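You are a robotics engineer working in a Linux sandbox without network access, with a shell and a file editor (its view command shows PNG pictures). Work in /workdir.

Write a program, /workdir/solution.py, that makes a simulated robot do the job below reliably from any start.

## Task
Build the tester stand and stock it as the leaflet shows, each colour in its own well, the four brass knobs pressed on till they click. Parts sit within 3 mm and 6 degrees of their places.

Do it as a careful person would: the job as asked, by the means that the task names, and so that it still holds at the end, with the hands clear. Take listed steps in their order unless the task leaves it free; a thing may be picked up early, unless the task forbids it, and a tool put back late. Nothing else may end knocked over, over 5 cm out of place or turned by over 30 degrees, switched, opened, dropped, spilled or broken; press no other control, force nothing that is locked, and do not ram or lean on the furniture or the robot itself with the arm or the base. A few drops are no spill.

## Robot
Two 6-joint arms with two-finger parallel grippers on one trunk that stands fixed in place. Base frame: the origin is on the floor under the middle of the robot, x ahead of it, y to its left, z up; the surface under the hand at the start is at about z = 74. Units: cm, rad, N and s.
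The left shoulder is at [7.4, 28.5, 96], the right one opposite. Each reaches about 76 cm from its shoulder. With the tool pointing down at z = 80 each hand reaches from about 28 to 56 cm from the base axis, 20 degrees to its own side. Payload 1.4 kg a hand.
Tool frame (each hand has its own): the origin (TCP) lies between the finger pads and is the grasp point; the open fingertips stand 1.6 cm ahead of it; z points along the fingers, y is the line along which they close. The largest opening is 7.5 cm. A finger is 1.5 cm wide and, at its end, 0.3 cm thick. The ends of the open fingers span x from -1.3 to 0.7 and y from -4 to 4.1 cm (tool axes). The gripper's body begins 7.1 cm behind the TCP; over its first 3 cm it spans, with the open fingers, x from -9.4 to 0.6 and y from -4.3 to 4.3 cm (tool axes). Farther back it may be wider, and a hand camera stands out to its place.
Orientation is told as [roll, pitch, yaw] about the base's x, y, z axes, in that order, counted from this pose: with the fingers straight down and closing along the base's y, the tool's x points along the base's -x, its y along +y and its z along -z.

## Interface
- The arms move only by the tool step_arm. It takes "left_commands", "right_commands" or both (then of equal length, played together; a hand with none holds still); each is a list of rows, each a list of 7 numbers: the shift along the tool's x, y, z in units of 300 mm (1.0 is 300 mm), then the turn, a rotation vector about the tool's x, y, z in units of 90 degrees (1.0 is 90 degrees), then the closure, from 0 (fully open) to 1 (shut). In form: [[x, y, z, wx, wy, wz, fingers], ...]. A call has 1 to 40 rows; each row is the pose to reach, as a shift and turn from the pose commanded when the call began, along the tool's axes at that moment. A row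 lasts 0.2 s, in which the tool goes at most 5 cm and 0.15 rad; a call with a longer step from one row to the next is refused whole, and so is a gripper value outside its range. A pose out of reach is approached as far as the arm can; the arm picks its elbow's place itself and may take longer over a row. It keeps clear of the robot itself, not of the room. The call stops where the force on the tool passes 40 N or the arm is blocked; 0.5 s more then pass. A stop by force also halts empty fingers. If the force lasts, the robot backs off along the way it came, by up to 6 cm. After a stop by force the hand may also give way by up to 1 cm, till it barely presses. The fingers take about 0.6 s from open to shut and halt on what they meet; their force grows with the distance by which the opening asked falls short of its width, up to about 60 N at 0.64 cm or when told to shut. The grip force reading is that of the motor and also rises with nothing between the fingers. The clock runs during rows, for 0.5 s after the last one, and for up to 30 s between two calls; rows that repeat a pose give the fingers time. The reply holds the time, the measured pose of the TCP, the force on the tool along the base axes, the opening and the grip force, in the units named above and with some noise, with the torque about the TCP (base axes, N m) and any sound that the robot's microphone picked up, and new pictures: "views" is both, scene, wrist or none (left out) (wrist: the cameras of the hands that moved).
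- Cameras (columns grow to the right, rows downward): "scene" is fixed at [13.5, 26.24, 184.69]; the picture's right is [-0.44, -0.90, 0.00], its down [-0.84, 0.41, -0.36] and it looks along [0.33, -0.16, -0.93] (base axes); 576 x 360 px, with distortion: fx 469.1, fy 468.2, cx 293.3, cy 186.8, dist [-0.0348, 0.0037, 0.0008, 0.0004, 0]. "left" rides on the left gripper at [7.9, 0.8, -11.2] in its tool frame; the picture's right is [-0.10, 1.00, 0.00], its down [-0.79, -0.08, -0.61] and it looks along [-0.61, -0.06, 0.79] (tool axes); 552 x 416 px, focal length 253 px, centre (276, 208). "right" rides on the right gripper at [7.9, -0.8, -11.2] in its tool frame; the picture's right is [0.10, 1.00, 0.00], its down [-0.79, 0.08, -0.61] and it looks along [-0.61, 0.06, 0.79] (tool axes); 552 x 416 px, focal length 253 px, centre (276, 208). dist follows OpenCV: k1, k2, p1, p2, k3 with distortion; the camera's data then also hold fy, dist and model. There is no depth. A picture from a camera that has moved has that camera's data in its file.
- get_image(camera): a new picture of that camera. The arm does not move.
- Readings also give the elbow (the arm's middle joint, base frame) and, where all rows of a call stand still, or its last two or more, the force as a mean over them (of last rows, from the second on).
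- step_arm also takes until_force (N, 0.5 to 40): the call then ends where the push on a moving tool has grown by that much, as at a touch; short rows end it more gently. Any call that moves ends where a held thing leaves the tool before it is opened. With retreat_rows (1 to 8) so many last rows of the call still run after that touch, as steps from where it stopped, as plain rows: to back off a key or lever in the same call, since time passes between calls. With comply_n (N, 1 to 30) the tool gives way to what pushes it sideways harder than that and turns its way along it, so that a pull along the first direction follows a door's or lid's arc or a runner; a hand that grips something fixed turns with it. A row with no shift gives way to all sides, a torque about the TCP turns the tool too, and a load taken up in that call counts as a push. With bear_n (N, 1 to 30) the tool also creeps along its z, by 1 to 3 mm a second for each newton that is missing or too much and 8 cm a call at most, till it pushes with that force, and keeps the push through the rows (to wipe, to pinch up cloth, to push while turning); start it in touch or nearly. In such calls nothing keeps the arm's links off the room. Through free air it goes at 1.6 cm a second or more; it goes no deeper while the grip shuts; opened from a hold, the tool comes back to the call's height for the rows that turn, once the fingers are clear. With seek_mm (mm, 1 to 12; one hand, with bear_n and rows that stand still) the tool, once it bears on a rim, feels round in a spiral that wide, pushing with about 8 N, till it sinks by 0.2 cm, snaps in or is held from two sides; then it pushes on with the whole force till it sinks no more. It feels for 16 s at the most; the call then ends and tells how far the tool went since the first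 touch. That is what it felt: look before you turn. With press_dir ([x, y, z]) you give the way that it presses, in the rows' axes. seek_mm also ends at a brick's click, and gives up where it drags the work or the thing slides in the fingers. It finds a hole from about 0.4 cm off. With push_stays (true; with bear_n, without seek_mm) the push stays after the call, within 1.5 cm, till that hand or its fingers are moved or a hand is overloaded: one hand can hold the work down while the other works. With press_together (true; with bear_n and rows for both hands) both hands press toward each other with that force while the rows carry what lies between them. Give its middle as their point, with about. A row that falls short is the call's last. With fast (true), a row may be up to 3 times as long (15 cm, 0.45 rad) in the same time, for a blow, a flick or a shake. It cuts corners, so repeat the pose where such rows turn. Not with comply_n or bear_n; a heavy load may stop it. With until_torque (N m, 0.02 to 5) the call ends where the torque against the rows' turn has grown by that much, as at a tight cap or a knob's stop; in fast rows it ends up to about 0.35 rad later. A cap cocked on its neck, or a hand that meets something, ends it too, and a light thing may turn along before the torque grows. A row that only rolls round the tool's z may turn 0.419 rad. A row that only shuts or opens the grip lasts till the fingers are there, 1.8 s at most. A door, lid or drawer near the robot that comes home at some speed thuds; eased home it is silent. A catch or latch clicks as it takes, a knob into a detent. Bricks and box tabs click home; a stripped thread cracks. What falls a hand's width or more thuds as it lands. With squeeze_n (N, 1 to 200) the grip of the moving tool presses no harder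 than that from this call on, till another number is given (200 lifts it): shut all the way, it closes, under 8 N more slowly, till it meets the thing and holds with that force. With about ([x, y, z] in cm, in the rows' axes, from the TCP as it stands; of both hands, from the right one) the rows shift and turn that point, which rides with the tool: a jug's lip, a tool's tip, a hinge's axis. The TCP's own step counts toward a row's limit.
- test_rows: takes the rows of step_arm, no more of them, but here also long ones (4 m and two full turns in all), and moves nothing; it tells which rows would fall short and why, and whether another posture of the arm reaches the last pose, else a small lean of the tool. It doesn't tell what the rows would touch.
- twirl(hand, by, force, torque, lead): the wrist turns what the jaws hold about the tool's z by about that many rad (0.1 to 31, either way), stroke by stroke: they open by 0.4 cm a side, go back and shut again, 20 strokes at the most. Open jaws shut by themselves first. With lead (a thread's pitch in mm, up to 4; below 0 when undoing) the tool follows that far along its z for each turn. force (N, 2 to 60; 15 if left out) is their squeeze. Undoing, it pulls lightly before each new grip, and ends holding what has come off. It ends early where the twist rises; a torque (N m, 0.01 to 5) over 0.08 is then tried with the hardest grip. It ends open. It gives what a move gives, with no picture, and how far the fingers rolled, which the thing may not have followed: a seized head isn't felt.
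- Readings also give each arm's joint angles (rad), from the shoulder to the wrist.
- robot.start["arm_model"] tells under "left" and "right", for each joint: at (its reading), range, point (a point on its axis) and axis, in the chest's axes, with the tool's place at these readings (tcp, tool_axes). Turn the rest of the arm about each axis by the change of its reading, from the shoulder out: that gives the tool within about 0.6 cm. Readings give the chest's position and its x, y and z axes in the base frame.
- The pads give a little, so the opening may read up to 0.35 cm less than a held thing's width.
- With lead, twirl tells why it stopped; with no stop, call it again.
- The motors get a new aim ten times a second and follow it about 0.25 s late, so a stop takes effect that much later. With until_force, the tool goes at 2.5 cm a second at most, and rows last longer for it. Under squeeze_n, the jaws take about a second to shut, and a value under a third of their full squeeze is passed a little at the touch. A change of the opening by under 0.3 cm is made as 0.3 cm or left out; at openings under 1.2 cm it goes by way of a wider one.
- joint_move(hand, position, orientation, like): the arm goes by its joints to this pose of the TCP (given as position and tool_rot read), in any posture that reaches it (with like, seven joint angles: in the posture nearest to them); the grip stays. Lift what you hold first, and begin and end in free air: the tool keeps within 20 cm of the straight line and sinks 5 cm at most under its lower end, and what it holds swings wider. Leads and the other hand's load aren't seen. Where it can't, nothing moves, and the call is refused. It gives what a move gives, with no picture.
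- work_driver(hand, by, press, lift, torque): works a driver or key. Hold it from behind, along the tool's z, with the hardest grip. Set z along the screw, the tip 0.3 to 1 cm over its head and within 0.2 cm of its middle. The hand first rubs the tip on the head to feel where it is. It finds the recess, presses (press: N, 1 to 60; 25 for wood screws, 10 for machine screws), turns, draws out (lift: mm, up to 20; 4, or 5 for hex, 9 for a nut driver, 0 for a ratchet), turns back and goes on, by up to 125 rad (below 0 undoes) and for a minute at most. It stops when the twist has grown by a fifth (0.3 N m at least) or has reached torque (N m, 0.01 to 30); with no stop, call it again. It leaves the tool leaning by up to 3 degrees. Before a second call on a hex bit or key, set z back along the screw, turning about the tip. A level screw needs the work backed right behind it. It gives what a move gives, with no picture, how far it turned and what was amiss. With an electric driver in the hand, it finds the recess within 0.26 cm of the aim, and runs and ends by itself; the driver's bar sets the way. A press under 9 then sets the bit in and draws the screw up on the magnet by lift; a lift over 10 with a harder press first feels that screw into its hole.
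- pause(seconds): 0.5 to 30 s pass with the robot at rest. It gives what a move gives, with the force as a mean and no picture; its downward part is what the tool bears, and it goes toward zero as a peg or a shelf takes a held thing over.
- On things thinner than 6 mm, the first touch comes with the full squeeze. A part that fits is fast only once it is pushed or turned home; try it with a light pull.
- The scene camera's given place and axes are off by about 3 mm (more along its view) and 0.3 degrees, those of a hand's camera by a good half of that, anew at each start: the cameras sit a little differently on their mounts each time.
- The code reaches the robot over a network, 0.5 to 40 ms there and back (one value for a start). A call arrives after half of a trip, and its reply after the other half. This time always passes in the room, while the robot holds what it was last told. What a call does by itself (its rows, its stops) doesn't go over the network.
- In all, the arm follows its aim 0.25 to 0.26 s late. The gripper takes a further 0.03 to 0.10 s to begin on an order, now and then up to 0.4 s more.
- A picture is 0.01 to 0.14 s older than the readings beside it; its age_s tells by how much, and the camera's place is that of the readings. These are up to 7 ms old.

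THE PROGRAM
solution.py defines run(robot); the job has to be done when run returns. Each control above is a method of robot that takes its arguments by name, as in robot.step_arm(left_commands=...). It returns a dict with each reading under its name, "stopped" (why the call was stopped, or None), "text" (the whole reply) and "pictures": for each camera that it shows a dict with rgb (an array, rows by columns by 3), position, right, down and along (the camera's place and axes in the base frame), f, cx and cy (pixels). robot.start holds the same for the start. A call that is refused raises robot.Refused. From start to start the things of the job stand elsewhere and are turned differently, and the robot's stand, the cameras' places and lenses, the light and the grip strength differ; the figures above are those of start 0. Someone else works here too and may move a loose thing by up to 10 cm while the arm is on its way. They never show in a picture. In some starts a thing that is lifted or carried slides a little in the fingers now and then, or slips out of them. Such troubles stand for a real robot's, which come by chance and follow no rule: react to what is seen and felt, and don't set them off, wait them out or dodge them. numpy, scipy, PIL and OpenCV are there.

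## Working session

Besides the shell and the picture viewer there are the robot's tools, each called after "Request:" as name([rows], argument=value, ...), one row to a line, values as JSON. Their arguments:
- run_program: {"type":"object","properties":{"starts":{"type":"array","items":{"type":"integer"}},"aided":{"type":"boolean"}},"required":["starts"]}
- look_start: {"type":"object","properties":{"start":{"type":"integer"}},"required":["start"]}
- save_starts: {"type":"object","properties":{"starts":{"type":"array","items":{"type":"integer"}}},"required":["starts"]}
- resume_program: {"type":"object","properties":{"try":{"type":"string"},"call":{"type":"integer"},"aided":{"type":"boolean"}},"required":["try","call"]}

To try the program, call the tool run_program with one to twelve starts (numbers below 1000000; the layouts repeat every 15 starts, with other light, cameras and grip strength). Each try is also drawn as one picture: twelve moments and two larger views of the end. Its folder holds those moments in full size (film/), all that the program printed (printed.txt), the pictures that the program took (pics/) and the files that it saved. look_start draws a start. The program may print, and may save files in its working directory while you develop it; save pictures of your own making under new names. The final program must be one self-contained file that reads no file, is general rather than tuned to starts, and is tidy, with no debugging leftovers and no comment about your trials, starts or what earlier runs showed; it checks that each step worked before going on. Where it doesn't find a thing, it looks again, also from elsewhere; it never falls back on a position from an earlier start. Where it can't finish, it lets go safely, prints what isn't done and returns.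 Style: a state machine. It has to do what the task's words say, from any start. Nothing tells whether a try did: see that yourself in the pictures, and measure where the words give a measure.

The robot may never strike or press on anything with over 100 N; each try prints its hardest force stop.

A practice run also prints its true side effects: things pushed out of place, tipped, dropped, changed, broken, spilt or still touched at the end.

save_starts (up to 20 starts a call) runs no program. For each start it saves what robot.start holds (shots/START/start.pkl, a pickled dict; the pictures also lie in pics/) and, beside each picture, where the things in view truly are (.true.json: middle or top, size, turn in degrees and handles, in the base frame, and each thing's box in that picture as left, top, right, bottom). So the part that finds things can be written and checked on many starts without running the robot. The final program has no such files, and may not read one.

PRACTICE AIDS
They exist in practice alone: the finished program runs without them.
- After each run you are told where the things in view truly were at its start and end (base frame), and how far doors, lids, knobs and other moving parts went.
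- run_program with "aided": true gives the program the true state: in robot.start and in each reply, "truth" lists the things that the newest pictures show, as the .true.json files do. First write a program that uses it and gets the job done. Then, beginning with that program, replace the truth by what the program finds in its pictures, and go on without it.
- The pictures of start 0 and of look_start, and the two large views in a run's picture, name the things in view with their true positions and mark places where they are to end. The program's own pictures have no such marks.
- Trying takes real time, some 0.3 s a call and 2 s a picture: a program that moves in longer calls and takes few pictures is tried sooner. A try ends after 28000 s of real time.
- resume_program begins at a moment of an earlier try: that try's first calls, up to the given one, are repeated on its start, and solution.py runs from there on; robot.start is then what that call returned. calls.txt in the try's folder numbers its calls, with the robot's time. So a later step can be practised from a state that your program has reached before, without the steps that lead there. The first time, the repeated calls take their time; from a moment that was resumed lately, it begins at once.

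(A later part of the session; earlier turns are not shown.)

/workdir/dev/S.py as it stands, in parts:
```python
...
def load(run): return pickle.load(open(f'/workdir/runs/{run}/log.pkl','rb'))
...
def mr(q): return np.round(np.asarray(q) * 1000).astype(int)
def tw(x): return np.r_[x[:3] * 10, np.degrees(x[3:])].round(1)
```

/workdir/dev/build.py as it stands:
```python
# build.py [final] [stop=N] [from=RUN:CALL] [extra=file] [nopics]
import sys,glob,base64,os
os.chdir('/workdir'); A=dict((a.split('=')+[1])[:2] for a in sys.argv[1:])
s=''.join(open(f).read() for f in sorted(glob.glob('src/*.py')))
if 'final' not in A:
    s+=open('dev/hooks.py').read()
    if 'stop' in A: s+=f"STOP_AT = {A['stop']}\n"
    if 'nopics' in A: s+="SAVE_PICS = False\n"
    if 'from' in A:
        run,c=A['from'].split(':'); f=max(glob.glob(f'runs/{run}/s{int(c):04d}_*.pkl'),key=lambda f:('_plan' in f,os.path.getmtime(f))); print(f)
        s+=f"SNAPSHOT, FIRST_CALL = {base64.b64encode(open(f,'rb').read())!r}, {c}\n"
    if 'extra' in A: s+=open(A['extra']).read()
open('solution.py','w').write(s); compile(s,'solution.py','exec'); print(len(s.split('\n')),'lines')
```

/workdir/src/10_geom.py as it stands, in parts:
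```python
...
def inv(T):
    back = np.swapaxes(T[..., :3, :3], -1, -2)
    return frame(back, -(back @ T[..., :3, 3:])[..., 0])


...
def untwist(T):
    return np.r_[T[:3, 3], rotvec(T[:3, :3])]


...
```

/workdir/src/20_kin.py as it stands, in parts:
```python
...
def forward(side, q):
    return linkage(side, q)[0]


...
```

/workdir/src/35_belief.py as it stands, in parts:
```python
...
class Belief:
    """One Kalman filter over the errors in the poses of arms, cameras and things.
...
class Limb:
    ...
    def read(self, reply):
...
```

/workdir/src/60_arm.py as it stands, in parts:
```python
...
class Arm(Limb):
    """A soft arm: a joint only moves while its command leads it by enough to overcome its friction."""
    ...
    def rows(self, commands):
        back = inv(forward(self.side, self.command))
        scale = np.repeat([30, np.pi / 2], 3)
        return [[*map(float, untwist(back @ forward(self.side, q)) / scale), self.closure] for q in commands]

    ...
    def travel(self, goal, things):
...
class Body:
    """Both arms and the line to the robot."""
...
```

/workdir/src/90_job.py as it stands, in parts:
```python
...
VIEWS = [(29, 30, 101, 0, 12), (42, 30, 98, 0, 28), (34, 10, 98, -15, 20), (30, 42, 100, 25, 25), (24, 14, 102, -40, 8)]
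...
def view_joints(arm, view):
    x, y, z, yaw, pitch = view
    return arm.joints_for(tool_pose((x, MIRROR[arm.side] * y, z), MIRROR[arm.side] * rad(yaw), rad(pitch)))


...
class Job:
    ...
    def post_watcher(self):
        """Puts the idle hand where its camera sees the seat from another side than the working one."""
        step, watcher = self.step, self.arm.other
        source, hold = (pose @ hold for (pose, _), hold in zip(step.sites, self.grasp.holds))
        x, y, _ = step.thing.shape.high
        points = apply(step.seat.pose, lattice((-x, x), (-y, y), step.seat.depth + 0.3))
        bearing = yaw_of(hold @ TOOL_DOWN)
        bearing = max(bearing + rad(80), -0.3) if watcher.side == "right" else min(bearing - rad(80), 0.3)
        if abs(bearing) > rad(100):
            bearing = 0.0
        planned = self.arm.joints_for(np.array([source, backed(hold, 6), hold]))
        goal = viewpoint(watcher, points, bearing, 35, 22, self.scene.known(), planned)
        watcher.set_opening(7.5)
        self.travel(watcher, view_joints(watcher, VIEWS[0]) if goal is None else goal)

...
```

```bash
cd /workdir && sed -i 's/bearing = yaw_of(hold @ TOOL_DOWN)/bearing = yaw_of(hold[:3, :3] @ TOOL_DOWN)/' src/90_job.py && cat runs/010_start6/log.txt | cut -c1-260 && python3 dev/build.py stop=18 from=010_start6:10; ls runs; cat dev/S.py dev/mont.py
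```

```text
== c0 t0 SURVEY  (99)
  c1 0.8 l sync n0 dq[-1  0 -1  1 -1 -1] p[27.06  3.32 96.46] w7.5 F[-0.6, 0.4, -1.0] 
  c2 4.5 l travel.follow n16 dq[ 813 -555  408  -62    7  799] p[ 28.94  30.   101.1 ] w7.5 F[4.0, -1.3, 2.4] 
  c3 5.2 r sync n0 dq[ 0  1 -2  2  0  0] p[ 29.51 -32.09 101.86] w7.5 F[-0.9, -0.3, -1.1] 
  c4 7.2 r travel.follow n7 dq[  76 -227  221 -216    8   99] p[ 28.98 -29.99 101.17] w7.5 F[3.3, -1.2, 2.4] 
  c6 16.8 l travel.follow n10 dq[ -12  108   58 -567  -16   39] p[41.69 29.95 97.8 ] w7.5 F[-0.5, 1.1, 2.6] 
  c7 19.4 r travel.follow n10 dq[  16  260  -59 -447   29  -17] p[ 41.91 -29.98  97.77] w7.5 F[-6.1, -0.6, -2.3] 
   pic c5 l: ?base 0.99/358/5.7; ?rack 0.86/483/4.0; ?slotted 0.99/269/1.0; ?plain s 1.00/279/1.1; ?tray 0.89/202/3.4; ?easel 0.96/162/4.8
   pic c5 r: ?green t 0.65/124/2.0; ?orange  0.82/125/0.3; ?blue te 0.75/124/0.9; ?pink te 0.76/128/3.8; ?purple  0.75/124/2.1; ?red tes 0.87/102/0.4; ?jar 0.88/106/0.7
   pic c8 l: base 0.94/165/2.5; rack 0.90/522/2.6; slotted 1.00/348/1.6; easel 0.90/148/1.4
   pic c8 r: base 0.99/157/1.0; rack 0.85/203/1.3; tray 0.87/657/2.1; easel 0.90/240/2.0; orange  0.71/42/0.6; pink te 0.77/124/1.1; red tes 0.70/125/1.0
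== c8 t20 READ_LEAFLET  (99)
  c9 24.4 r travel.follow n15 dq[  58  783 -567 -450  124  129] p[ 64.25 -27.85  85.56] w7.5 F[-8.7, -1.3, 1.4] 
   pic c10 r: tray 0.65/190/1.4; easel 0.89/190/0.9
   pic c10 r: !leaflet 0.94/193/1.4
     ['green tester', 'orange tester', 'blue tester', 'pink tester', 'purple tester', 'red tester']
== c10 t25 PLAN side panel (20)
     left cost 0.9 pinch [1.2 0.  6.5] pitch 45 cpu 0.0 
== c10 t25 PICK side panel (20)
Traceback (most recent call last):
  File "solution.py", line 1863, in run
    job.run()
    ~~~~~~~^^
  File "solution.py", line 1512, in run
    self.state = getattr(self, self.state.name.lower())()
                 ~~~~~~~~~~~~~~~~~~~~~~~~~~~~~~~~~~~~~~^^
  File "solution.py", line 1844, in state
    try: nxt = inner(self)
               ~~~~~^^^^^^
  File "solution.py", line 1640, in pick
    self.post_watcher()
    ~~~~~~~~~~~~~~~~~^^
  File "solution.py", line 1546, in post_watcher
    bearing = yaw_of(hold @ TOOL_DOWN)
                     ~~~~~^~~~~~~~~~~
ValueError: matmul: Input operand 1 has a mismatch in its core dimension 0, with gufunc signature (n?,k),(k,m?)->(n?,m?) (size 3 is different from 4)

== end c10 t25
runs/010_start6/s0010_plan.pkl
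1872 lines
002_start1
003_start0
004_start0
005_start0
006_start0
006_start1
006_start2
007_start0
007_start1
007_start10
007_start11
007_start2
007_start3
007_start4
007_start5
007_start6
007_start7
007_start8
007_start9
008_start0
009_start6
010_start6
import glob,sys,pickle,time
sys.path.insert(0,'/workdir/dev')
exec(compile(''.join(open(f).read() for f in sorted(glob.glob('/workdir/src/*.py'))),'all','exec'))
from mont import mont
np.set_printoptions(precision=2,suppress=True,linewidth=170)
def read_pose(r,side): return frame(Rotation.from_euler('xyz',r[side+'_tool_rot']).as_matrix()@TOOL_DOWN,r[side+'_position'])
def cam_pose(d): return frame(Rotation.from_matrix(np.array([d['right'],d['down'],d['along']]).T).as_matrix(),d['position'])
def qcov(side,q,cam,sig):
    J=jacobian(side,q,cam[:3,3]); J=np.vstack([cam[:3,:3].T@J[:3],cam[:3,:3].T@J[3:]]); return J@np.diag(np.broadcast_to(sig,6)**2)@J.T
def draw(fits,k=2):
    pic=fits[0].picture; im=cv2.resize(cv2.cvtColor(pic.rgb,cv2.COLOR_RGB2BGR),None,fx=k,fy=k,interpolation=cv2.INTER_CUBIC)
    for f in fits:
        P,px,n=f.project(f.relative(f.x),f.edges); s=pic.shows(px)
        if not s.any(): continue
        o,c=pic.nearest_edges(px[s],n[s],1.5)
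        for q,oo,cc in zip(px[s],o,c): cv2.circle(im,tuple(((q+.5)*k-.5).round().astype(int)),1,(0,255,0) if abs(oo)<.8 and cc>.1 else (0,0,255),-1)
    return im
def truth_pose(t,z=None): return flat(t['centre'][0],t['centre'][1],rad(t['yaw']+90),t['foot_top_z'][0] if z is None else z)
def rectify(pic,Trel,o,du,dv,w,h,k=60,ticks=.5):
    # plane through o (object frame); picture right = du, up = dv; spans +-w, +-h
    U,V=np.meshgrid(np.arange(-w,w,1/k),np.arange(h,-h,-1/k)); o,du,dv=map(np.array,(o,du,dv))
    uv=pic.pixels(apply(Trel,o+U[...,None]*du+V[...,None]*dv)).astype(np.float32)
    im=cv2.remap(cv2.cvtColor((255*(pic.rgb/255.)**.75).astype(np.uint8),cv2.COLOR_RGB2BGR),uv[...,0],uv[...,1],cv2.INTER_CUBIC)
    u0,v0=o@du,o@dv
    for u in np.arange(np.ceil((u0-w)/ticks)*ticks,u0+w,ticks):
        c=int(round((u-u0+w)*k)); im[:8,c:c+1]=(0,255,255); im[::10,c:c+1]=(0,255,255); cv2.putText(im,'%g'%round(u*du.sum(),2),(c-10,20),0,.35,(0,255,255))
    for v in np.arange(np.ceil((v0-h)/ticks)*ticks,v0+h,ticks):
        r=int(round((v0+h-v)*k)); im[r:r+1,:8]=(0,255,255); im[r:r+1,::10]=(0,255,255); cv2.putText(im,'%g'%round(v,2),(10,r+4),0,.35,(0,255,255))
    return im
def load(run): return pickle.load(open(f'/workdir/runs/{run}/log.pkl','rb'))
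def rawpic(l,sig=[.01,.015,.02,.03,.03,.04]):
    side=l['side'];d=l['r']['pictures'][side];cam=cam_pose(d);q=inverse(side,read_pose(l['r'],side))
    pic=Picture(d,cam,qcov(side,q,cam,sig)+spreads(.2,.3)); pic.block_gripper(nominal_mount(side),l['r'][side+'_width'],side); return pic
def plot(series,xr,yr,title='',w=300,h=260,gs=10):
    im=np.full((h,w,3),255,np.uint8); X=lambda x:int((x-xr[0])/(xr[1]-xr[0])*w); Y=lambda y:int((yr[1]-y)/(yr[1]-yr[0])*h)
    for g in np.arange(-100,101)*gs: c=(0,0,0) if g==0 else (220,220,220); cv2.line(im,(X(g),0),(X(g),h),c); cv2.line(im,(0,Y(g)),(w,Y(g)),c)
    for (xs,ys),c in zip(series,[(200,0,0),(0,0,220),(0,150,0),(200,0,200)]*5):
        for x,y in zip(xs,ys): cv2.circle(im,(X(x),Y(y)),2,c,-1)
    cv2.putText(im,title,(3,12),0,.45,(0,0,0)); cv2.rectangle(im,(0,0),(w-1,h-1),0); return im
def mr(q): return np.round(np.asarray(q) * 1000).astype(int)
def tw(x): return np.r_[x[:3] * 10, np.degrees(x[3:])].round(1)
import cv2,numpy as np,sys
def mont(files,out,scale=1.5,cols=2,rot=True,crop=None,label=True):
    ims=[]
    for f in files:
        im=cv2.imread(f) if isinstance(f,str) else f
        if crop: im=im[crop[1]:crop[3],crop[0]:crop[2]]
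        if rot: im=cv2.rotate(im,cv2.ROTATE_180)
        im=cv2.resize(im,None,fx=scale,fy=scale,interpolation=cv2.INTER_CUBIC)
        if isinstance(f,str) and label: cv2.putText(im,f.split('/')[-1],(5,15),0,.5,(0,255,255),1)
        ims.append(im)
    H=max(i.shape[0] for i in ims);W=max(i.shape[1] for i in ims)
    ims=[cv2.copyMakeBorder(i,0,H-i.shape[0],0,W-i.shape[1],0) for i in ims]
    while len(ims)%cols: ims.append(ims[0]*0)
    cv2.imwrite(out,np.vstack([np.hstack(ims[i:i+cols]) for i in range(0,len(ims),cols)]))
if __name__=='__main__':
    mont(sys.argv[4:],sys.argv[1],float(sys.argv[2]),int(sys.argv[3]))
```

View /workdir/start0/pics/000_scene.png

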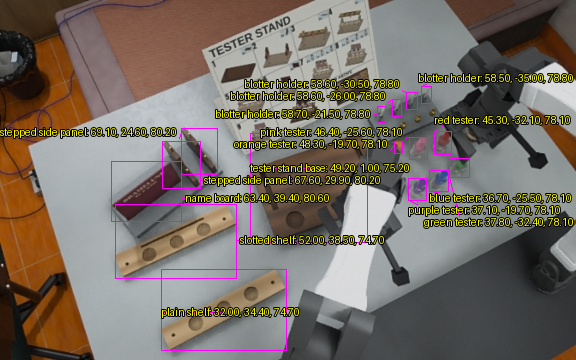

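Request:
resume_program(try="010_start6", call=10, aided=true)

```text
start 6: the program ran to its end; ended at 71 s after 30 calls; force stops 0; side effects: tester cheek is still touched; picture: runs/011_start6/film.png
truly, at the start (base frame, cm): tester stand base middle [45.4, -2.8, 75.2], turned -91.0 degrees; stepped side panel middle [64.0, 20.0, 80.2], turned -91.0 degrees; stepped side panel middle [63.9, 14.5, 80.2], turned -91.0 degrees; plain shelf middle [35.9, 31.2, 74.7], turned -100.0 degrees; slotted shelf middle [51.8, 34.0, 74.7], turned -87.0 degrees; name board middle [62.6, 30.3, 80.6], turned -91.0 degrees; pink tester middle [47.0, -29.7, 78.1], turned 108.0 degrees; purple tester middle [33.3, -22.3, 78.1], turned -101.0 degrees; red tester middle [45.7, -38.5, 78.1], turned 172.0 degrees; green tester middle [33.6, -38.2, 78.1], turned -11.0 degrees; orange tester middle [40.7, -24.4, 78.1], turned 84.0 degrees; blue tester middle [40.0, -30.4, 78.1], turned -36.0 degrees; blotter holder middle [58.2, -26.8, 78.8], turned -79.0 degrees; blotter holder middle [59.0, -31.3, 78.8], turned -79.0 degrees; blotter holder middle [59.9, -35.7, 78.8], turned -79.0 degrees; blotter holder middle [60.8, -40.1, 78.8], turned -79.0 degrees
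truly, at the end (base frame, cm): tester stand base middle [45.4, -2.8, 75.2], turned -91.0 degrees; stepped side panel middle [63.8, 20.0, 80.2], turned -91.0 degrees; stepped side panel middle [47.0, -13.6, 82.7], turned -91.0 degrees; plain shelf middle [35.9, 31.2, 74.7], turned -100.0 degrees; slotted shelf middle [51.8, 34.0, 74.7], turned -87.0 degrees; name board middle [62.5, 30.3, 80.6], turned -91.0 degrees; pink tester middle [47.0, -29.7, 78.1], turned 108.0 degrees; purple tester middle [33.3, -22.3, 78.1], turned -101.0 degrees; red tester middle [45.7, -38.5, 78.1], turned 172.0 degrees; green tester middle [33.6, -38.2, 78.1], turned -11.0 degrees; orange tester middle [40.7, -24.4, 78.1], turned 84.0 degrees; blue tester middle [40.0, -30.4, 78.1], turned -36.0 degrees; blotter holder middle [58.2, -26.8, 78.8], turned -79.0 degrees; blotter holder middle [59.0, -31.3, 78.8], turned -79.0 degrees; blotter holder middle [59.9, -35.7, 78.8], turned -79.0 degrees; blotter holder middle [60.8, -40.1, 78.8], turned -79.0 degrees
Not done: the left arm stopped in row 2 (left hand): the arm was blocked; the commanded pose is now the measured one
```

```bash
cd /workdir && cat runs/011_start6/log.txt | cut -c1-330
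```

```text
== c10 t25 PLAN side panel (20)
     left cost 0.9 pinch [1.2 0.  6.5] pitch 45 cpu 0.0 
== c10 t25 PICK side panel (20)
  c11 30.1 r travel.follow n20 dq[  -56 -1057   646   893  -136  -153] p[ 28.6  -29.98 101.08] w7.5 F[3.6, 1.2, 3.1] 
  c12 34.5 l travel.follow n19 dq[-311  821 -493 -615 -205 -233] p[63.06 14.48 86.04] w2.6 F[-8.3, 2.4, 0.0] 
   pic c13 l: rack 0.64/270/2.9; easel 0.79/63/2.3; side pa 0.81/144/2.3 [-1.  -1.  -0.1  0.2 -0.7  0.5]
      true [18.2  17.62  6.2 ] z[74.6, 85.8] yaw0 est [18.24 17.48  6.19] yaw0.5
  c14 37.6 l straight.follow n8 dq[ -5 113 -21 -93  -5 -17] p[64.76 14.12 81.76] w2.6 F[-8.5, 3.8, 0.7] 
  c15 38.5 l trim.follow n2 dq[ 1  3 -3 -5 -7  1] p[64.96 14.24 81.82] w2.6 F[-3.1, 0.2, 2.4] 
     trim want[  0   7   0 -14  -8   0] left[-1  4  3 -8 -1 -1]
  c16 39.5 l trim.follow n2 dq[ 1 -1  2 -6  0  0] p[65.02 14.25 81.86] w2.6 F[-4.8, 1.1, 1.8] 
     trim want[-1  5  0 -4  0 -1] left[-1  6 -2  2  0 -2]
  c17 40.4 l trim.follow n2 dq[-2  5 -3  3  0  0] p[64.97 14.17 81.67] w2.6 F[-4.0, 2.2, 1.4] 
     trim want[-1  5  0 -2 -1 -1] left[ 0  1  3 -4 -1 -1]
   pic c18 l: rack 0.66/264/4.0; easel 0.80/45/0.9; side pa 0.78/156/1.2 [ 0.5  0.1  0.1 -0.   0.  -0.3]
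      true [18.2  17.62  6.2 ] z[74.6, 85.8] yaw0 est [18.26 17.52  6.2 ] yaw0.2
     miss 4.4 [ 3.2 -2.2 -2.8  0.1  0.1 -0.1] h0.03
  c19 42.2 l trim.follow n2 dq[-8 -5 -2 13  1 -9] p[65.12 13.94 81.77] w2.6 F[4.5, -1.6, -1.6] 
     trim want[-5 -5  0 21 -1 -8] left[ 2  0  2  8 -2  1]
  c20 43.1 l trim.follow n2 dq[  0   2   2   5 -12   0] p[64.99 14.22 81.57] w2.6 F[0.7, 1.2, 0.4] 
     trim want[ 0  0  0 11 -9  1] left[ 0 -2 -2  6  3  0]
   pic c21 l: rack 0.71/265/2.5; easel 0.83/42/0.9; side pa 0.73/166/1.1 [ 0.2 -0.   0.  -0.2  0.2 -0.3]
      true [18.2  17.62  6.2 ] z[74.6, 85.8] yaw0 est [18.27 17.53  6.2 ] yaw0.0
     miss 3.1 [-3.  -1.5 -1.1  0.8 -1.1 -0. ] h-0.29
  c22 45.8 l shut.rest n6 dq[ 0  1 -2  1  8  0] p[64.83 14.21 81.28] w1.15 F[3.8, -1.2, 0.4] 
  c23 47.9 l straight.follow n8 dq[  0 -27 -27  73   4   0] p[64.56 14.22 82.77] w1.15 F[0.5, 0.3, -5.3] 
   pic c24 l: rack 0.76/287/3.4; easel 0.73/51/1.7; side pa 0.83/110/2.4 [-0.9  1.7 -0.9 -0.5  0.6 -0.1]
      true [17.79 17.71  7.5 ] z[75.7, 87.2] yaw0 est [17.98 17.6   7.44] yaw-0.1
== c24 t49 CARRY side panel (20)
  c25 53.8 l travel.follow n21 dq[-672  240 -655  665 -400 -600] p[ 46.77 -15.2   86.84] w1.15 F[-5.2, 9.9, -1.0] 
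   pic c26 l: base 0.80/75/3.3 [ 1.5 -8.   1.1 -0.6 -0.4 -0. ]; rack 0.90/128/1.3; tray 0.90/574/1.7; easel 0.92/227/0.2; pink te 0.87/87/1.3; side pa 0.87/124/0.5 [ 0.7 -0.1 -0.1  0.1 -0.3 -0. ]
   pic c26 r: base 0.93/370/0.6 [-0.4  0.9 -2.1  0.1  0.3 -0. ]; rack 0.80/360/0.5; slotted 0.96/113/0.9; tray 0.84/522/0.3; easel 0.93/163/0.4; green t 0.66/124/1.0; orange  0.83/125/0.1; blue te 0.79/125/0.7; pink te 0.72/120/0.4; purple  0.69/124/0.6; red tes 0.87/87/0.3; jar 0.83/107/0.9; side pa 0.73/90/0.9 [ 1.3  0.3  0.3 
      true [  1.   -11.48  11.3 ] z[79.6, 91.0] yaw0 est [  1.04 -11.57  11.29] yaw0.2
  c27 57.1 l straight.follow n7 dq[  21  112 -103  -61   11   29] p[ 49.18 -15.88  83.91] w1.15 F[-7.7, 11.2, -0.3] 
== c27 t57 ALIGN side panel (20)
  c28 58.0 l trim.follow n2 dq[-1  5  5 15 -2 -2] p[ 48.86 -15.49  83.33] w1.15 F[6.8, -11.4, 0.5] 
     trim want[ 0  0  0  5 -1 -2] left[  1  -5  -5 -10   0   0]
  c29 58.9 l trim.follow n2 dq[ 0 -6 13 -6 -1 -1] p[ 48.8  -15.42  83.29] w1.15 F[-4.5, 7.8, -2.1] 
     trim want[  0   0   0 -13  -3   1] left[  0   6 -13  -7  -2   1]
  c30 59.9 l trim.follow n2 dq[ 1  3 -5 -6  0  3] p[ 48.95 -15.56  83.31] w1.15 F[3.0, -7.0, 1.1] 
     trim want[  0   0   0 -17  -3   2] left[ -1  -3   5 -10  -3  -1]
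  c31 60.8 l trim.follow n2 dq[  1  -5   7 -15   0   3] p[ 49.14 -15.7   83.5 ] w1.15 F[2.4, -4.5, -1.9] 
     trim want[ 0 -6  0 -7 -1 -1] left[-1 -1 -7  8 -1 -4]
   pic c32 l: base 0.98/86/3.7 [ 1.8 -1.1  4.5 -0.2 -0.3  0.1]; rack 0.94/66/1.3; tray 0.90/569/1.6; easel 0.94/213/0.6; pink te 0.88/67/1.2; side pa 0.76/122/1.4 [-0.8  0.4  0.   0.3  0.2 -0.2]
   pic c32 r: base 0.93/364/0.7 [ 0.1  0.3 -1.  -0.1  0.  -0.1]; rack 0.75/418/0.6; slotted 0.96/113/0.4; tray 0.83/521/0.3; easel 0.95/165/0.5; green t 0.66/123/0.3; orange  0.80/125/0.3; blue te 0.73/126/0.1; pink te 0.76/119/0.3; purple  0.58/123/0.2; red tes 0.84/87/0.2; jar 0.86/106/0.3; side pa 0.81/72/0.4 [ 0.3  0.2  0.2 
      true [  2.62 -12.46   8.  ] z[76.4, 87.7] yaw0 est [  2.72 -12.49   7.98] yaw-0.2
     miss inf [ 2.6 -0.1 -0.1 -0.   0.1  0.2] h-0.02
  c33 63.2 l trim.follow n2 dq[  2 -13  29 -30  -1   0] p[ 48.91 -15.61  83.19] w1.15 F[3.3, -7.0, -2.5] 
     trim want[  0  -9   0  -8 -10   1] left[ -2   5 -29  21  -9   0]
  c34 64.1 l trim.follow n2 dq[ 2 -7 16  0 -1 -2] p[ 48.84 -15.3   83.08] w1.15 F[2.9, -4.0, -2.3] 
     trim want[ 0 -9  0  1 -4  0] left[ -2  -2 -16   0  -3   2]
  c35 65.1 l trim.follow n2 dq[ 0  0  0 -2 -1  0] p[ 48.88 -15.33  83.11] w1.15 F[5.4, -9.1, -1.5] 
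     trim want[  0 -10   0 -11   2   2] left[  0 -10   0  -8   3   1]
  c36 66.1 l trim.follow n2 dq[  0 -18  24 -22   8   1] p[ 48.89 -15.56  83.52] w1.15 F[5.7, -11.5, -1.7] 
     trim want[  0 -10   0  -8   3   1] left[  0   8 -24  14  -5   0]
   pic c37 l: base 0.98/84/1.4 [-1.2  1.1  1.1 -0.1  0.2 -0. ]; rack 0.93/59/0.6; tray 0.88/570/0.3; easel 0.93/215/0.4; pink te 0.85/66/0.7; side pa 0.87/123/0.5 [-0.1  0.1 -0.   0.1 -0.1 -0. ]
   pic c37 r: base 0.89/357/0.7 [ 0.3  0.9 -0.   0.  -0.  -0. ]; rack 0.79/404/0.5; slotted 0.96/114/0.5; tray 0.84/521/0.1; easel 0.95/162/0.4; green t 0.68/124/0.3; orange  0.83/125/0.1; blue te 0.71/126/0.2; pink te 0.75/119/0.2; purple  0.54/123/0.3; red tes 0.86/87/0.2; jar 0.86/106/0.2; !side pa 0.58/62/0.4 [ 0.1  0.2  0.2
      true [  2.92 -12.55   8.4 ] z[76.7, 88.1] yaw0 est [  2.88 -12.57   8.62] yaw-0.3
     miss 3.9 [-1.2 -0.8  0.  -0.1  3.4  0.4] h0.63
  c38 68.3 l trim.follow n2 dq[  19   53 -182   95   33  -13] p[ 50.26 -16.56  85.65] w1.15 F[-6.3, 9.6, 1.5] 
     trim want[  17   93 -207  157   48  -17] left[ -2  40 -26  62  15  -4]
  c39 69.2 l trim.follow n2 dq[ -1  43 -11  31   3  -3] p[ 49.63 -15.82  83.2 ] w1.15 F[-1.6, 1.7, 1.8] 
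     trim want[ 0 29  0 46 21 -3] left[  1 -14  11  15  18   0]
  c40 70.7 l trim.follow n2 dq[  0 -12 -42  91  25   0] p[ 48.82 -15.34  84.49] w1.15 F[-5.6, 8.5, -1.8] stopped in row 2 (left hand): the arm was blocked; the commanded pose is now the measured one
== c40 t71 RECOVER side panel (20) TROUBLE the left arm stopped in row 2 (left hand): the arm was blocked; the commanded pose is now the measured one
== end c40 t71
```

View /workdir/runs/011_start6/film.png

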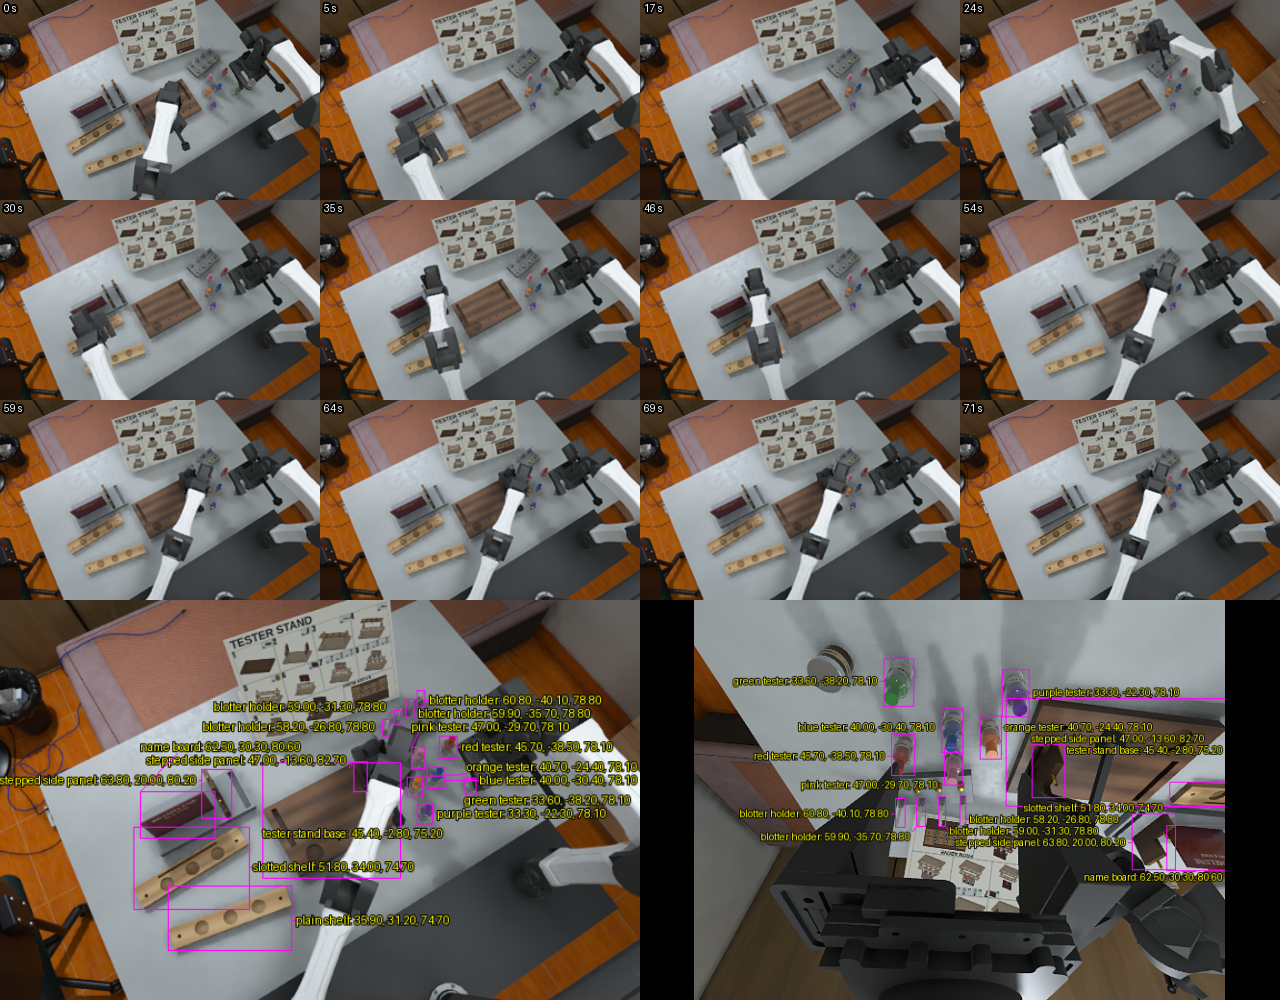

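```bash
cd /workdir && cat > tmp/rec1.py <<'E'
exec(open('/workdir/dev/S.py').read())
run,side,a,b=sys.argv[1],sys.argv[2],int(sys.argv[3]),int(sys.argv[4])
R=pickle.load(open(f'/workdir/runs/{run}/rec.pkl','rb'))
for r,n in zip(R,R[1:]+R[-1:]):
    if a<=r['n']<=b:
        q=r['q'][side]; c=n['cmd'][side]
        print(r['n'],r['who'][:6],'q',mr(q),'read-q',mr(np.delete(r['r'][side+'_joint angles'],2)-q),'cmd-q',mr(c-q),'dP',tw(untwist(inv(forward(side,q))@forward(side,c))), 'T',r['r'][side+'_wrist_torque'])
print(R[-1]['r']['text'])
E
python3 tmp/rec1.py 011_start6 left 12 40
```

```text
12 travel q [-323  740 1426   71 -221 -192] read-q [ 646    0    2   -1 2012  384] cmd-q [  1  27 -25  17   2   7] dP [ 5.5  0.4  6.3 -0.2  1.   0.6] T [-0.03, -0.1, 0.03]
13 pictur q [-323  741 1426   71 -221 -192] read-q [ 646   -1    2   -1 2012  384] cmd-q [  1  27 -25  17   1   7] dP [ 5.7  0.4  6.3 -0.2  1.   0.6] T [-0.07, -0.06, 0.01]
14 straig q [-328  854 1404  -22 -226 -209] read-q [ 656   -1   -1   -1 2022  417] cmd-q [ -4  24 -21 -16 -15 -14] dP [-0.8 -2.1  6.3 -0.5 -0.9 -0.8] T [0.07, 0.09, -0.09]
15 trim.f q [-327  856 1401  -28 -233 -208] read-q [ 653   -1    0    0 2036  416] cmd-q [ -1  20   2 -20 -10  -1] dP [ 7.1  0.9  6.  -0.5 -0.   0. ] T [0.06, 0.11, -0.06]
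16 trim.f q [-326  855 1403  -33 -233 -208] read-q [ 652    0    0    0 2036  416] cmd-q [ -1  25  -3 -15   0   0] dP [ 8.2 -0.3  6.9 -0.1  0.3  0.1] T [0.09, 0.1, 0.04]
17 trim.f q [-328  860 1400  -31 -233 -208] read-q [ 656   -1    1   -2 2036  416] cmd-q [ 2 23  2 -3  0  0] dP [12.5  2.2  6.2 -0.3  1.2  0.3] T [0.03, 0.01, -0.03]
18 pictur q [-328  860 1401  -31 -233 -208] read-q [ 656    0    0   -2 2036  416] cmd-q [ 2 23  1 -2  0  0] dP [12.4  2.2  6.2 -0.3  1.2  0.3] T [0.0, 0.05, 0.01]
19 trim.f q [-335  855 1400  -18 -232 -217] read-q [ 670    0   -2    2 2035  435] cmd-q [ -2 -22   1  23  -2 -11] dP [-6.  -1.  -7.  -0.   0.1 -0.5] T [0.03, -0.1, -0.06]
20 trim.f q [-335  857 1401  -14 -244 -217] read-q [ 670    0   -1    2 2059  435] cmd-q [ 0 -1 -3 26 -7  0] dP [ 3.6  2.5 -1.5 -0.6  1.1  0.3] T [-0.07, -0.07, -0.03]
21 pictur q [-336  857 1401   -3 -245 -218] read-q [ 671    0   -1    1 2060  436] cmd-q [ 1 -1 -2 15 -6  1] dP [ 1.7  2.1 -0.8 -0.5  0.6  0.2] T [-0.04, -0.09, -0.03]
22 shut.r q [-335  858 1399   -2 -237 -218] read-q [ 670   -1    1   -1 2047  436] cmd-q [ 0 -1  1  3 -7  0] dP [ 0.2  1.5 -0.3 -0.4  0.1  0. ] T [0.01, 0.14, -0.01]
23 straig q [-335  831 1371   71 -233 -218] read-q [ 670    0   -1    1 2036  436] cmd-q [  0 -40 -11  18  -3   0] dP [-21.5  -0.9 -13.    0.2  -1.8  -0.4] T [0.01, -0.12, 0.01]
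24 pictur q [-335  831 1370   75 -232 -218] read-q [ 670    0    0    0 2035  436] cmd-q [  0 -40  -9  14  -4   0] dP [-21.4  -0.9 -12.8   0.2  -2.   -0.5] T [-0.01, -0.12, 0.03]
25 travel q [-1007  1071   715   740  -632  -818] read-q [2014    1   -1   -2 2835 1635] cmd-q [ -8  27 -25   6 -24  -9] dP [ 4.8 -1.6  3.9 -0.8 -0.7  0.1] T [-0.09, 0.03, -0.08]
26 pictur q [-1007  1071   715   740  -632  -818] read-q [2014    1   -1   -2 2835 1635] cmd-q [ -8  27 -25   6 -24  -9] dP [ 4.8 -1.6  3.9 -0.8 -0.7  0.1] T [-0.05, 0.0, -0.07]
27 straig q [-986 1183  612  679 -621 -789] read-q [1972   -3    8   -5 2813 1578] cmd-q [ 2 19 -7 -8  6 10] dP [ 5.8  0.9  6.4 -0.   0.4  0.6] T [-0.09, -0.1, 0.07]
28 trim.f q [-987 1189  617  694 -623 -790] read-q [1973    0   -1   -1 2815 1581] cmd-q [ 2 -5 -6 14  2  2] dP [-2.8  1.1 -2.5 -0.1  0.2  0.1] T [0.07, 0.17, 0.05]
29 trim.f q [-987 1183  630  687 -624 -791] read-q [1975   -1    4   -3 2818 1582] cmd-q [  1   6 -14 -23 -10   1] dP [-6.7 -4.3  1.3  0.6 -1.4 -1. ] T [-0.03, 0.06, -0.03]
30 trim.f q [-987 1186  626  681 -623 -789] read-q [1973   -1    2   -2 2819 1578] cmd-q [  0  -3   4 -31 -12  -2] dP [-6.1 -3.7  0.6  0.5 -1.5 -1.1] T [0.11, 0.3, 0.02]
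31 trim.f q [-985 1181  633  666 -624 -786] read-q [1971   -1    2   -1 2820 1573] cmd-q [ -1 -23  -8 -18  -1  -3] dP [-16.8  -8.2  -9.1   1.6  -1.6  -1.8] T [0.08, -0.01, 0.03]
32 pictur q [-985 1182  631  666 -624 -785] read-q [1971   -2    4   -1 2820 1572] cmd-q [ -1 -24  -7 -19  -1  -3] dP [-16.7  -8.2  -9.1   1.6  -1.6  -1.8] T [0.02, 0.01, 0.05]
33 trim.f q [-983 1168  661  637 -625 -785] read-q [1967    1   -1    2 2822 1570] cmd-q [ -1 -18 -30   0 -20   0] dP [-21.2  -6.8 -10.3   0.8  -2.4  -1.6] T [-0.06, 0.08, 0.02]
34 trim.f q [-982 1161  677  637 -625 -787] read-q [1965    1    0   -2 2822 1574] cmd-q [ -1 -22 -17   4 -19   2] dP [-17.9  -3.9  -9.9   0.4  -1.9  -1. ] T [-0.13, 0.0, 0.0]
35 trim.f q [-982 1161  677  635 -626 -787] read-q [1963    1   -2    0 2823 1572] cmd-q [  1 -31  -1 -17  -3   0] dP [-18.9  -6.9 -10.3   1.5  -1.7  -1.7] T [0.06, 0.02, 0.06]
36 trim.f q [-981 1143  700  613 -618 -785] read-q [1962    0    0    0 2807 1570] cmd-q [  1 -19 -25   0   4  -1] dP [-17.8  -8.1 -10.    1.6  -1.3  -1.5] T [0.06, 0.03, 0.07]
37 pictur q [-982 1142  702  611 -618 -785] read-q [1963   -1    1    0 2807 1570] cmd-q [  1 -18 -27   1   4  -1] dP [-17.8  -8.2  -9.9   1.6  -1.3  -1.5] T [0.05, -0.03, 0.08]
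38 trim.f q [-962 1195  521  706 -585 -799] read-q [1924    4   -8    4 2740 1598] cmd-q [  2  63 -41  80  20 -15] dP [30.9 15.1 12.9 -2.8  4.2  2.3] T [0.01, -0.19, -0.05]
39 trim.f q [-963 1238  510  737 -582 -802] read-q [1926    1    0    1 2734 1605] cmd-q [  1  21   2  48  32 -14] dP [21.7  8.7  5.2 -1.2  3.7  1.4] T [0.02, -0.2, -0.04]
40 trim.f q [-963 1226  468  828 -557 -802] read-q [1926   -6   14   -9 2685 1603] cmd-q [  0  33  44 -43   8 -13] dP [24.3  4.6 20.2 -0.9  1.5  0.3] T [-0.06, -0.09, 0.03]
time_s: 70.7
left_position: [46.93, -18.11, 87.2]
left_tool_rot: [-0.169, -0.794, 0.093]
left_contact_force: [-5.6, 8.5, -1.8]
left_wrist_torque: [-0.06, -0.09, 0.03]
left_width: 1.15
left_gripper_force: 40.2
left_joint angles: [0.963, 1.22, 0.0, 0.482, 0.819, 2.128, 0.801]
left_elbow: [21.3, 7.99, 105.09]
right_position: [28.36, -30.05, 100.78]
right_tool_rot: [-0.021, -0.208, 0.054]
right_contact_force: [0.3, -0.1, 0.1]
right_wrist_torque: [-0.03, 0.03, -0.04]
right_width: 7.5
right_gripper_force: 0.0
right_joint angles: [0.016, -0.204, 0.0, 1.881, 1.255, 1.583, -0.038]
right_elbow: [2.7, -30.01, 121.9]
left joints allow a turn about the tool's z of: [0.0, -1.222]
chest position: [-0.0, -0.0, 96.01]
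chest axes: [[1.0, 0.0, 0.0], [0.0, 1.0, 0.0], [0.0, 0.0, 1.0]]
stops so far: 1
stopped in row 2 (left hand): the arm was blocked; the commanded pose is now the measured one
```

```bash
cd /workdir && cat > tmp/x1.py <<'E'
def run(robot):
    belief = Belief(); body = Body(robot, belief); rng = np.random.default_rng(1); out = []
    def both(cs):
        r = robot.step_arm(**{a.side + '_commands': a.rows(c) for a, c in zip(body.arms, cs)}); body.read(r)
        for a, c in zip(body.arms, cs): a.command = c[-1]
        return r
    for a in body.arms: a.travel(view_joints(a, VIEWS[0]), [])
    LO, HI = Arm.LEADS
    B = np.array([8, 10, 10, 20, 20, 20]) / 1000
    for view in [(42, 16, 93, 0, 25), (56, 22, 94, 0, 45), (36, 30, 93, 0, 15)]:
        for a in body.arms: a.travel(view_joints(a, view), [])
        home = [a.q for a in body.arms]
        for rep in range(6):
            for v in range(5):
                goals = [h + rng.uniform(-1, 1, 6) * B * 0.4 for h in home]
                def path(g):
                    if v == 0: return [g - B + LO] * 2 + [g + HI] * 3
                    if v == 1: return [g - B + LO] * 2 + [g + HI - B * k / 3 for k in (2, 1, 0, 0)]
                    if v == 2: return [g - B / 2 + LO] * 2 + [g + HI] * 3
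                    if v == 3: return [g - 1.5 * B + LO] * 2 + [g + HI] * 2 + [g + (HI + LO) / 2]
                    if v == 4: return [g + (HI + LO) / 2 + (HI - LO) / 2 * k for k in (-2, 2, -1.7, 1.7, -1.4, 1.4, -1.2, 1.2, -1, 1, 0)]
                q0 = [a.q for a in body.arms]
                both([path(g) for g in goals]); q1 = [a.q for a in body.arms]
                both([[a.command] for a in body.arms]); q2 = [a.q for a in body.arms]
                out.append((view, v, goals, q0, q1, q2))
    pickle.dump(out, open('x1.pkl', 'wb'))
E
python3 dev/build.py extra=tmp/x1.py
```

```text
1896 lines
```

Request:
run_program(starts=[6,2], aided=true)

```text
start 6: the program crashed; ended at 16 s after 9 calls; force stops 0; side effects: none; picture: runs/012_start6/film.png
truly, at the start (base frame, cm): tester stand base middle [45.4, -2.8, 75.2], turned -91.0 degrees; stepped side panel middle [64.0, 20.0, 80.2], turned -91.0 degrees; stepped side panel middle [63.9, 14.5, 80.2], turned -91.0 degrees; plain shelf middle [35.9, 31.2, 74.7], turned -100.0 degrees; slotted shelf middle [51.8, 34.0, 74.7], turned -87.0 degrees; name board middle [62.6, 30.3, 80.6], turned -91.0 degrees; pink tester middle [47.0, -29.7, 78.1], turned 108.0 degrees; purple tester middle [33.3, -22.3, 78.1], turned -101.0 degrees; red tester middle [45.7, -38.5, 78.1], turned 172.0 degrees; green tester middle [33.6, -38.2, 78.1], turned -11.0 degrees; orange tester middle [40.7, -24.4, 78.1], turned 84.0 degrees; blue tester middle [40.0, -30.4, 78.1], turned -36.0 degrees; blotter holder middle [58.2, -26.8, 78.8], turned -79.0 degrees; blotter holder middle [59.0, -31.3, 78.8], turned -79.0 degrees; blotter holder middle [59.9, -35.7, 78.8], turned -79.0 degrees; blotter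 holder middle [60.8, -40.1, 78.8], turned -79.0 degrees
truly, at the end (base frame, cm): tester stand base middle [45.4, -2.8, 75.2], turned -91.0 degrees; stepped side panel middle [64.0, 20.0, 80.2], turned -91.0 degrees; stepped side panel middle [63.9, 14.5, 80.2], turned -91.0 degrees; plain shelf middle [35.9, 31.2, 74.7], turned -100.0 degrees; slotted shelf middle [51.8, 34.0, 74.7], turned -87.0 degrees; name board middle [62.6, 30.3, 80.6], turned -91.0 degrees; pink tester middle [47.0, -29.7, 78.1], turned 108.0 degrees; purple tester middle [33.3, -22.3, 78.1], turned -101.0 degrees; red tester middle [45.7, -38.5, 78.1], turned 172.0 degrees; green tester middle [33.6, -38.2, 78.1], turned -11.0 degrees; orange tester middle [40.7, -24.4, 78.1], turned 84.0 degrees; blue tester middle [40.0, -30.4, 78.1], turned -36.0 degrees; blotter holder middle [58.2, -26.8, 78.8], turned -79.0 degrees; blotter holder middle [59.0, -31.3, 78.8], turned -79.0 degrees; blotter holder middle [59.9, -35.7, 78.8], turned -79.0 degrees; blotter holder middle [60.8, -40.1, 78.8], turned -79.0 degrees
Traceback (most recent call last):
  File "solution.py", line 1892, in run
    both([path(g) for g in goals]); q1 = [a.q for a in body.arms]
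    ~~~~^^^^^^^^^^^^^^^^^^^^^^^^^^
  File "solution.py", line 1873, in both
    r = robot.step_arm(**{a.side + '_commands': a.rows(c) for a, c in zip(body.arms, cs)}); body.read(r)
Refused: row 1 steps farther than a row can; nothing moved

start 2: the program crashed; ended at 17 s after 9 calls; force stops 0; side effects: none; picture: runs/012_start2/film.png
truly, at the start (base frame, cm): tester stand base middle [46.2, 0.9, 75.2], turned -83.0 degrees; stepped side panel middle [63.9, 29.4, 80.2], turned -79.0 degrees; stepped side panel middle [65.0, 24.0, 80.2], turned -79.0 degrees; plain shelf middle [28.4, 34.0, 74.7], turned -118.0 degrees; slotted shelf middle [49.0, 36.6, 74.7], turned -90.0 degrees; name board middle [60.5, 39.2, 80.6], turned -79.0 degrees; pink tester middle [48.1, -25.4, 78.1], turned 112.0 degrees; purple tester middle [33.4, -20.3, 78.1], turned -86.0 degrees; red tester middle [51.2, -36.9, 78.1], turned -168.0 degrees; green tester middle [29.4, -32.5, 78.1], turned -13.0 degrees; orange tester middle [48.1, -19.2, 78.1], turned 75.0 degrees; blue tester middle [41.6, -22.1, 78.1], turned -40.0 degrees; blotter holder middle [61.4, -21.6, 78.8], turned -87.0 degrees; blotter holder middle [61.6, -26.1, 78.8], turned -87.0 degrees; blotter holder middle [61.9, -30.6, 78.8], turned -87.0 degrees; blotter holder middle [62.2, -35.1, 78.8], turned -87.0 degrees
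truly, at the end (base frame, cm): tester stand base middle [46.2, 0.9, 75.2], turned -83.0 degrees; stepped side panel middle [63.9, 29.4, 80.2], turned -79.0 degrees; stepped side panel middle [65.0, 24.0, 80.2], turned -79.0 degrees; plain shelf middle [28.4, 34.0, 74.7], turned -118.0 degrees; slotted shelf middle [49.0, 36.6, 74.7], turned -90.0 degrees; name board middle [60.5, 39.2, 80.6], turned -79.0 degrees; pink tester middle [48.1, -25.4, 78.1], turned 112.0 degrees; purple tester middle [33.4, -20.3, 78.1], turned -86.0 degrees; red tester middle [51.2, -36.9, 78.1], turned -168.0 degrees; green tester middle [29.4, -32.5, 78.1], turned -13.0 degrees; orange tester middle [48.1, -19.2, 78.1], turned 75.0 degrees; blue tester middle [41.6, -22.1, 78.1], turned -40.0 degrees; blotter holder middle [61.4, -21.6, 78.8], turned -87.0 degrees; blotter holder middle [61.6, -26.1, 78.8], turned -87.0 degrees; blotter holder middle [61.9, -30.6, 78.8], turned -87.0 degrees; blotter holder middle [62.2, -35.1, 78.8], turned -87.0 degrees
Traceback (most recent call last):
  File "solution.py", line 1892, in run
    both([path(g) for g in goals]); q1 = [a.q for a in body.arms]
    ~~~~^^^^^^^^^^^^^^^^^^^^^^^^^^
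  File "solution.py", line 1873, in both
    r = robot.step_arm(**{a.side + '_commands': a.rows(c) for a, c in zip(body.arms, cs)}); body.read(r)
Refused: row 1 steps farther than a row can; nothing moved
```

```bash
cd /workdir && python3 - <<'E'
s=open('tmp/x1.py').read()
s=s.replace("for k in (-2, 2, -1.7, 1.7, -1.4, 1.4, -1.2, 1.2, -1, 1, 0)]","* np.array([1, 1, -1, 1, 1, 1]) for k in (-1.5, 1.5, -1.4, 1.4, -1.2, 1.2, -1, 1, 0)]")
s=s.replace("if v == 0: return [g - B + LO] * 2 + [g + HI] * 3","if v == 0: return [g, g - B + LO, g - B + LO, g] + [g + HI] * 3")
s=s.replace("if v == 1: return [g - B + LO] * 2 + [g + HI - B * k / 3 for k in (2, 1, 0, 0)]","if v == 1: return [g, g - B + LO, g - B + LO, g - B] + [g + HI - B * k / 3 for k in (3, 2, 1, 0, 0)]")
s=s.replace("if v == 2: return [g - B / 2 + LO] * 2 + [g + HI] * 3","if v == 2: return [g, g - B / 2 + LO, g - B / 2 + LO, g] + [g + HI] * 3")
s=s.replace("if v == 3: return [g - 1.5 * B + LO] * 2 + [g + HI] * 2","if v == 3: return [g, g - 1.5 * B + LO, g - 1.5 * B + LO, g - B / 2] + [g + HI] * 2")
s=s.replace("""                both([path(g) for g in goals]); q1""","""                try: both([path(g) for g in goals])
                except robot.Refused: continue
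                q1""")
open('tmp/x1.py','w').write(s)
E
python3 dev/build.py extra=tmp/x1.py
```

```text
1898 lines
```

Request:
run_program(starts=[6,2], aided=true)

```text
start 6: the program ran to its end; ended at 278 s after 190 calls; force stops 0; side effects: none; picture: runs/013_start6/film.png
truly, at the start (base frame, cm): tester stand base middle [45.4, -2.8, 75.2], turned -91.0 degrees; stepped side panel middle [64.0, 20.0, 80.2], turned -91.0 degrees; stepped side panel middle [63.9, 14.5, 80.2], turned -91.0 degrees; plain shelf middle [35.9, 31.2, 74.7], turned -100.0 degrees; slotted shelf middle [51.8, 34.0, 74.7], turned -87.0 degrees; name board middle [62.6, 30.3, 80.6], turned -91.0 degrees; pink tester middle [47.0, -29.7, 78.1], turned 108.0 degrees; purple tester middle [33.3, -22.3, 78.1], turned -101.0 degrees; red tester middle [45.7, -38.5, 78.1], turned 172.0 degrees; green tester middle [33.6, -38.2, 78.1], turned -11.0 degrees; orange tester middle [40.7, -24.4, 78.1], turned 84.0 degrees; blue tester middle [40.0, -30.4, 78.1], turned -36.0 degrees; blotter holder middle [58.2, -26.8, 78.8], turned -79.0 degrees; blotter holder middle [59.0, -31.3, 78.8], turned -79.0 degrees; blotter holder middle [59.9, -35.7, 78.8], turned -79.0 degrees; blotter holder middle [60.8, -40.1, 78.8], turned -79.0 degrees
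truly, at the end (base frame, cm): tester stand base middle [45.4, -2.8, 75.2], turned -91.0 degrees; stepped side panel middle [64.0, 20.0, 80.2], turned -91.0 degrees; stepped side panel middle [63.9, 14.5, 80.2], turned -91.0 degrees; plain shelf middle [35.9, 31.2, 74.7], turned -100.0 degrees; slotted shelf middle [51.8, 34.0, 74.7], turned -87.0 degrees; name board middle [62.6, 30.3, 80.6], turned -91.0 degrees; pink tester middle [47.0, -29.7, 78.1], turned 108.0 degrees; purple tester middle [33.3, -22.3, 78.1], turned -101.0 degrees; red tester middle [45.7, -38.5, 78.1], turned 172.0 degrees; green tester middle [33.6, -38.2, 78.1], turned -11.0 degrees; orange tester middle [40.7, -24.4, 78.1], turned 84.0 degrees; blue tester middle [40.0, -30.4, 78.1], turned -36.0 degrees; blotter holder middle [58.2, -26.8, 78.8], turned -79.0 degrees; blotter holder middle [59.0, -31.3, 78.8], turned -79.0 degrees; blotter holder middle [59.9, -35.7, 78.8], turned -79.0 degrees; blotter holder middle [60.8, -40.1, 78.8], turned -79.0 degrees

start 2: the program ran to its end; ended at 285 s after 190 calls; force stops 0; side effects: none; picture: runs/013_start2/film.png
truly, at the start (base frame, cm): tester stand base middle [46.2, 0.9, 75.2], turned -83.0 degrees; stepped side panel middle [63.9, 29.4, 80.2], turned -79.0 degrees; stepped side panel middle [65.0, 24.0, 80.2], turned -79.0 degrees; plain shelf middle [28.4, 34.0, 74.7], turned -118.0 degrees; slotted shelf middle [49.0, 36.6, 74.7], turned -90.0 degrees; name board middle [60.5, 39.2, 80.6], turned -79.0 degrees; pink tester middle [48.1, -25.4, 78.1], turned 112.0 degrees; purple tester middle [33.4, -20.3, 78.1], turned -86.0 degrees; red tester middle [51.2, -36.9, 78.1], turned -168.0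 degrees; green tester middle [29.4, -32.5, 78.1], turned -13.0 degrees; orange tester middle [48.1, -19.2, 78.1], turned 75.0 degrees; blue tester middle [41.6, -22.1, 78.1], turned -40.0 degrees; blotter holder middle [61.4, -21.6, 78.8], turned -87.0 degrees; blotter holder middle [61.6, -26.1, 78.8], turned -87.0 degrees; blotter holder middle [61.9, -30.6, 78.8], turned -87.0 degrees; blotter holder middle [62.2, -35.1, 78.8], turned -87.0 degrees
truly, at the end (base frame, cm): tester stand base middle [46.2, 0.9, 75.2], turned -83.0 degrees; stepped side panel middle [63.9, 29.4, 80.2], turned -79.0 degrees; stepped side panel middle [65.0, 24.0, 80.2], turned -79.0 degrees; plain shelf middle [28.4, 34.0, 74.7], turned -118.0 degrees; slotted shelf middle [49.0, 36.6, 74.7], turned -90.0 degrees; name board middle [60.5, 39.2, 80.6], turned -79.0 degrees; pink tester middle [48.1, -25.4, 78.1], turned 112.0 degrees; purple tester middle [33.4, -20.3, 78.1], turned -86.0 degrees; red tester middle [51.2, -36.9, 78.1], turned -168.0 degrees; green tester middle [29.4, -32.5, 78.1], turned -13.0 degrees; orange tester middle [48.1, -19.2, 78.1], turned 75.0 degrees; blue tester middle [41.6, -22.1, 78.1], turned -40.0 degrees; blotter holder middle [61.4, -21.6, 78.8], turned -87.0 degrees; blotter holder middle [61.6, -26.1, 78.8], turned -87.0 degrees; blotter holder middle [61.9, -30.6, 78.8], turned -87.0 degrees; blotter holder middle [62.2, -35.1, 78.8], turned -87.0 degrees
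```

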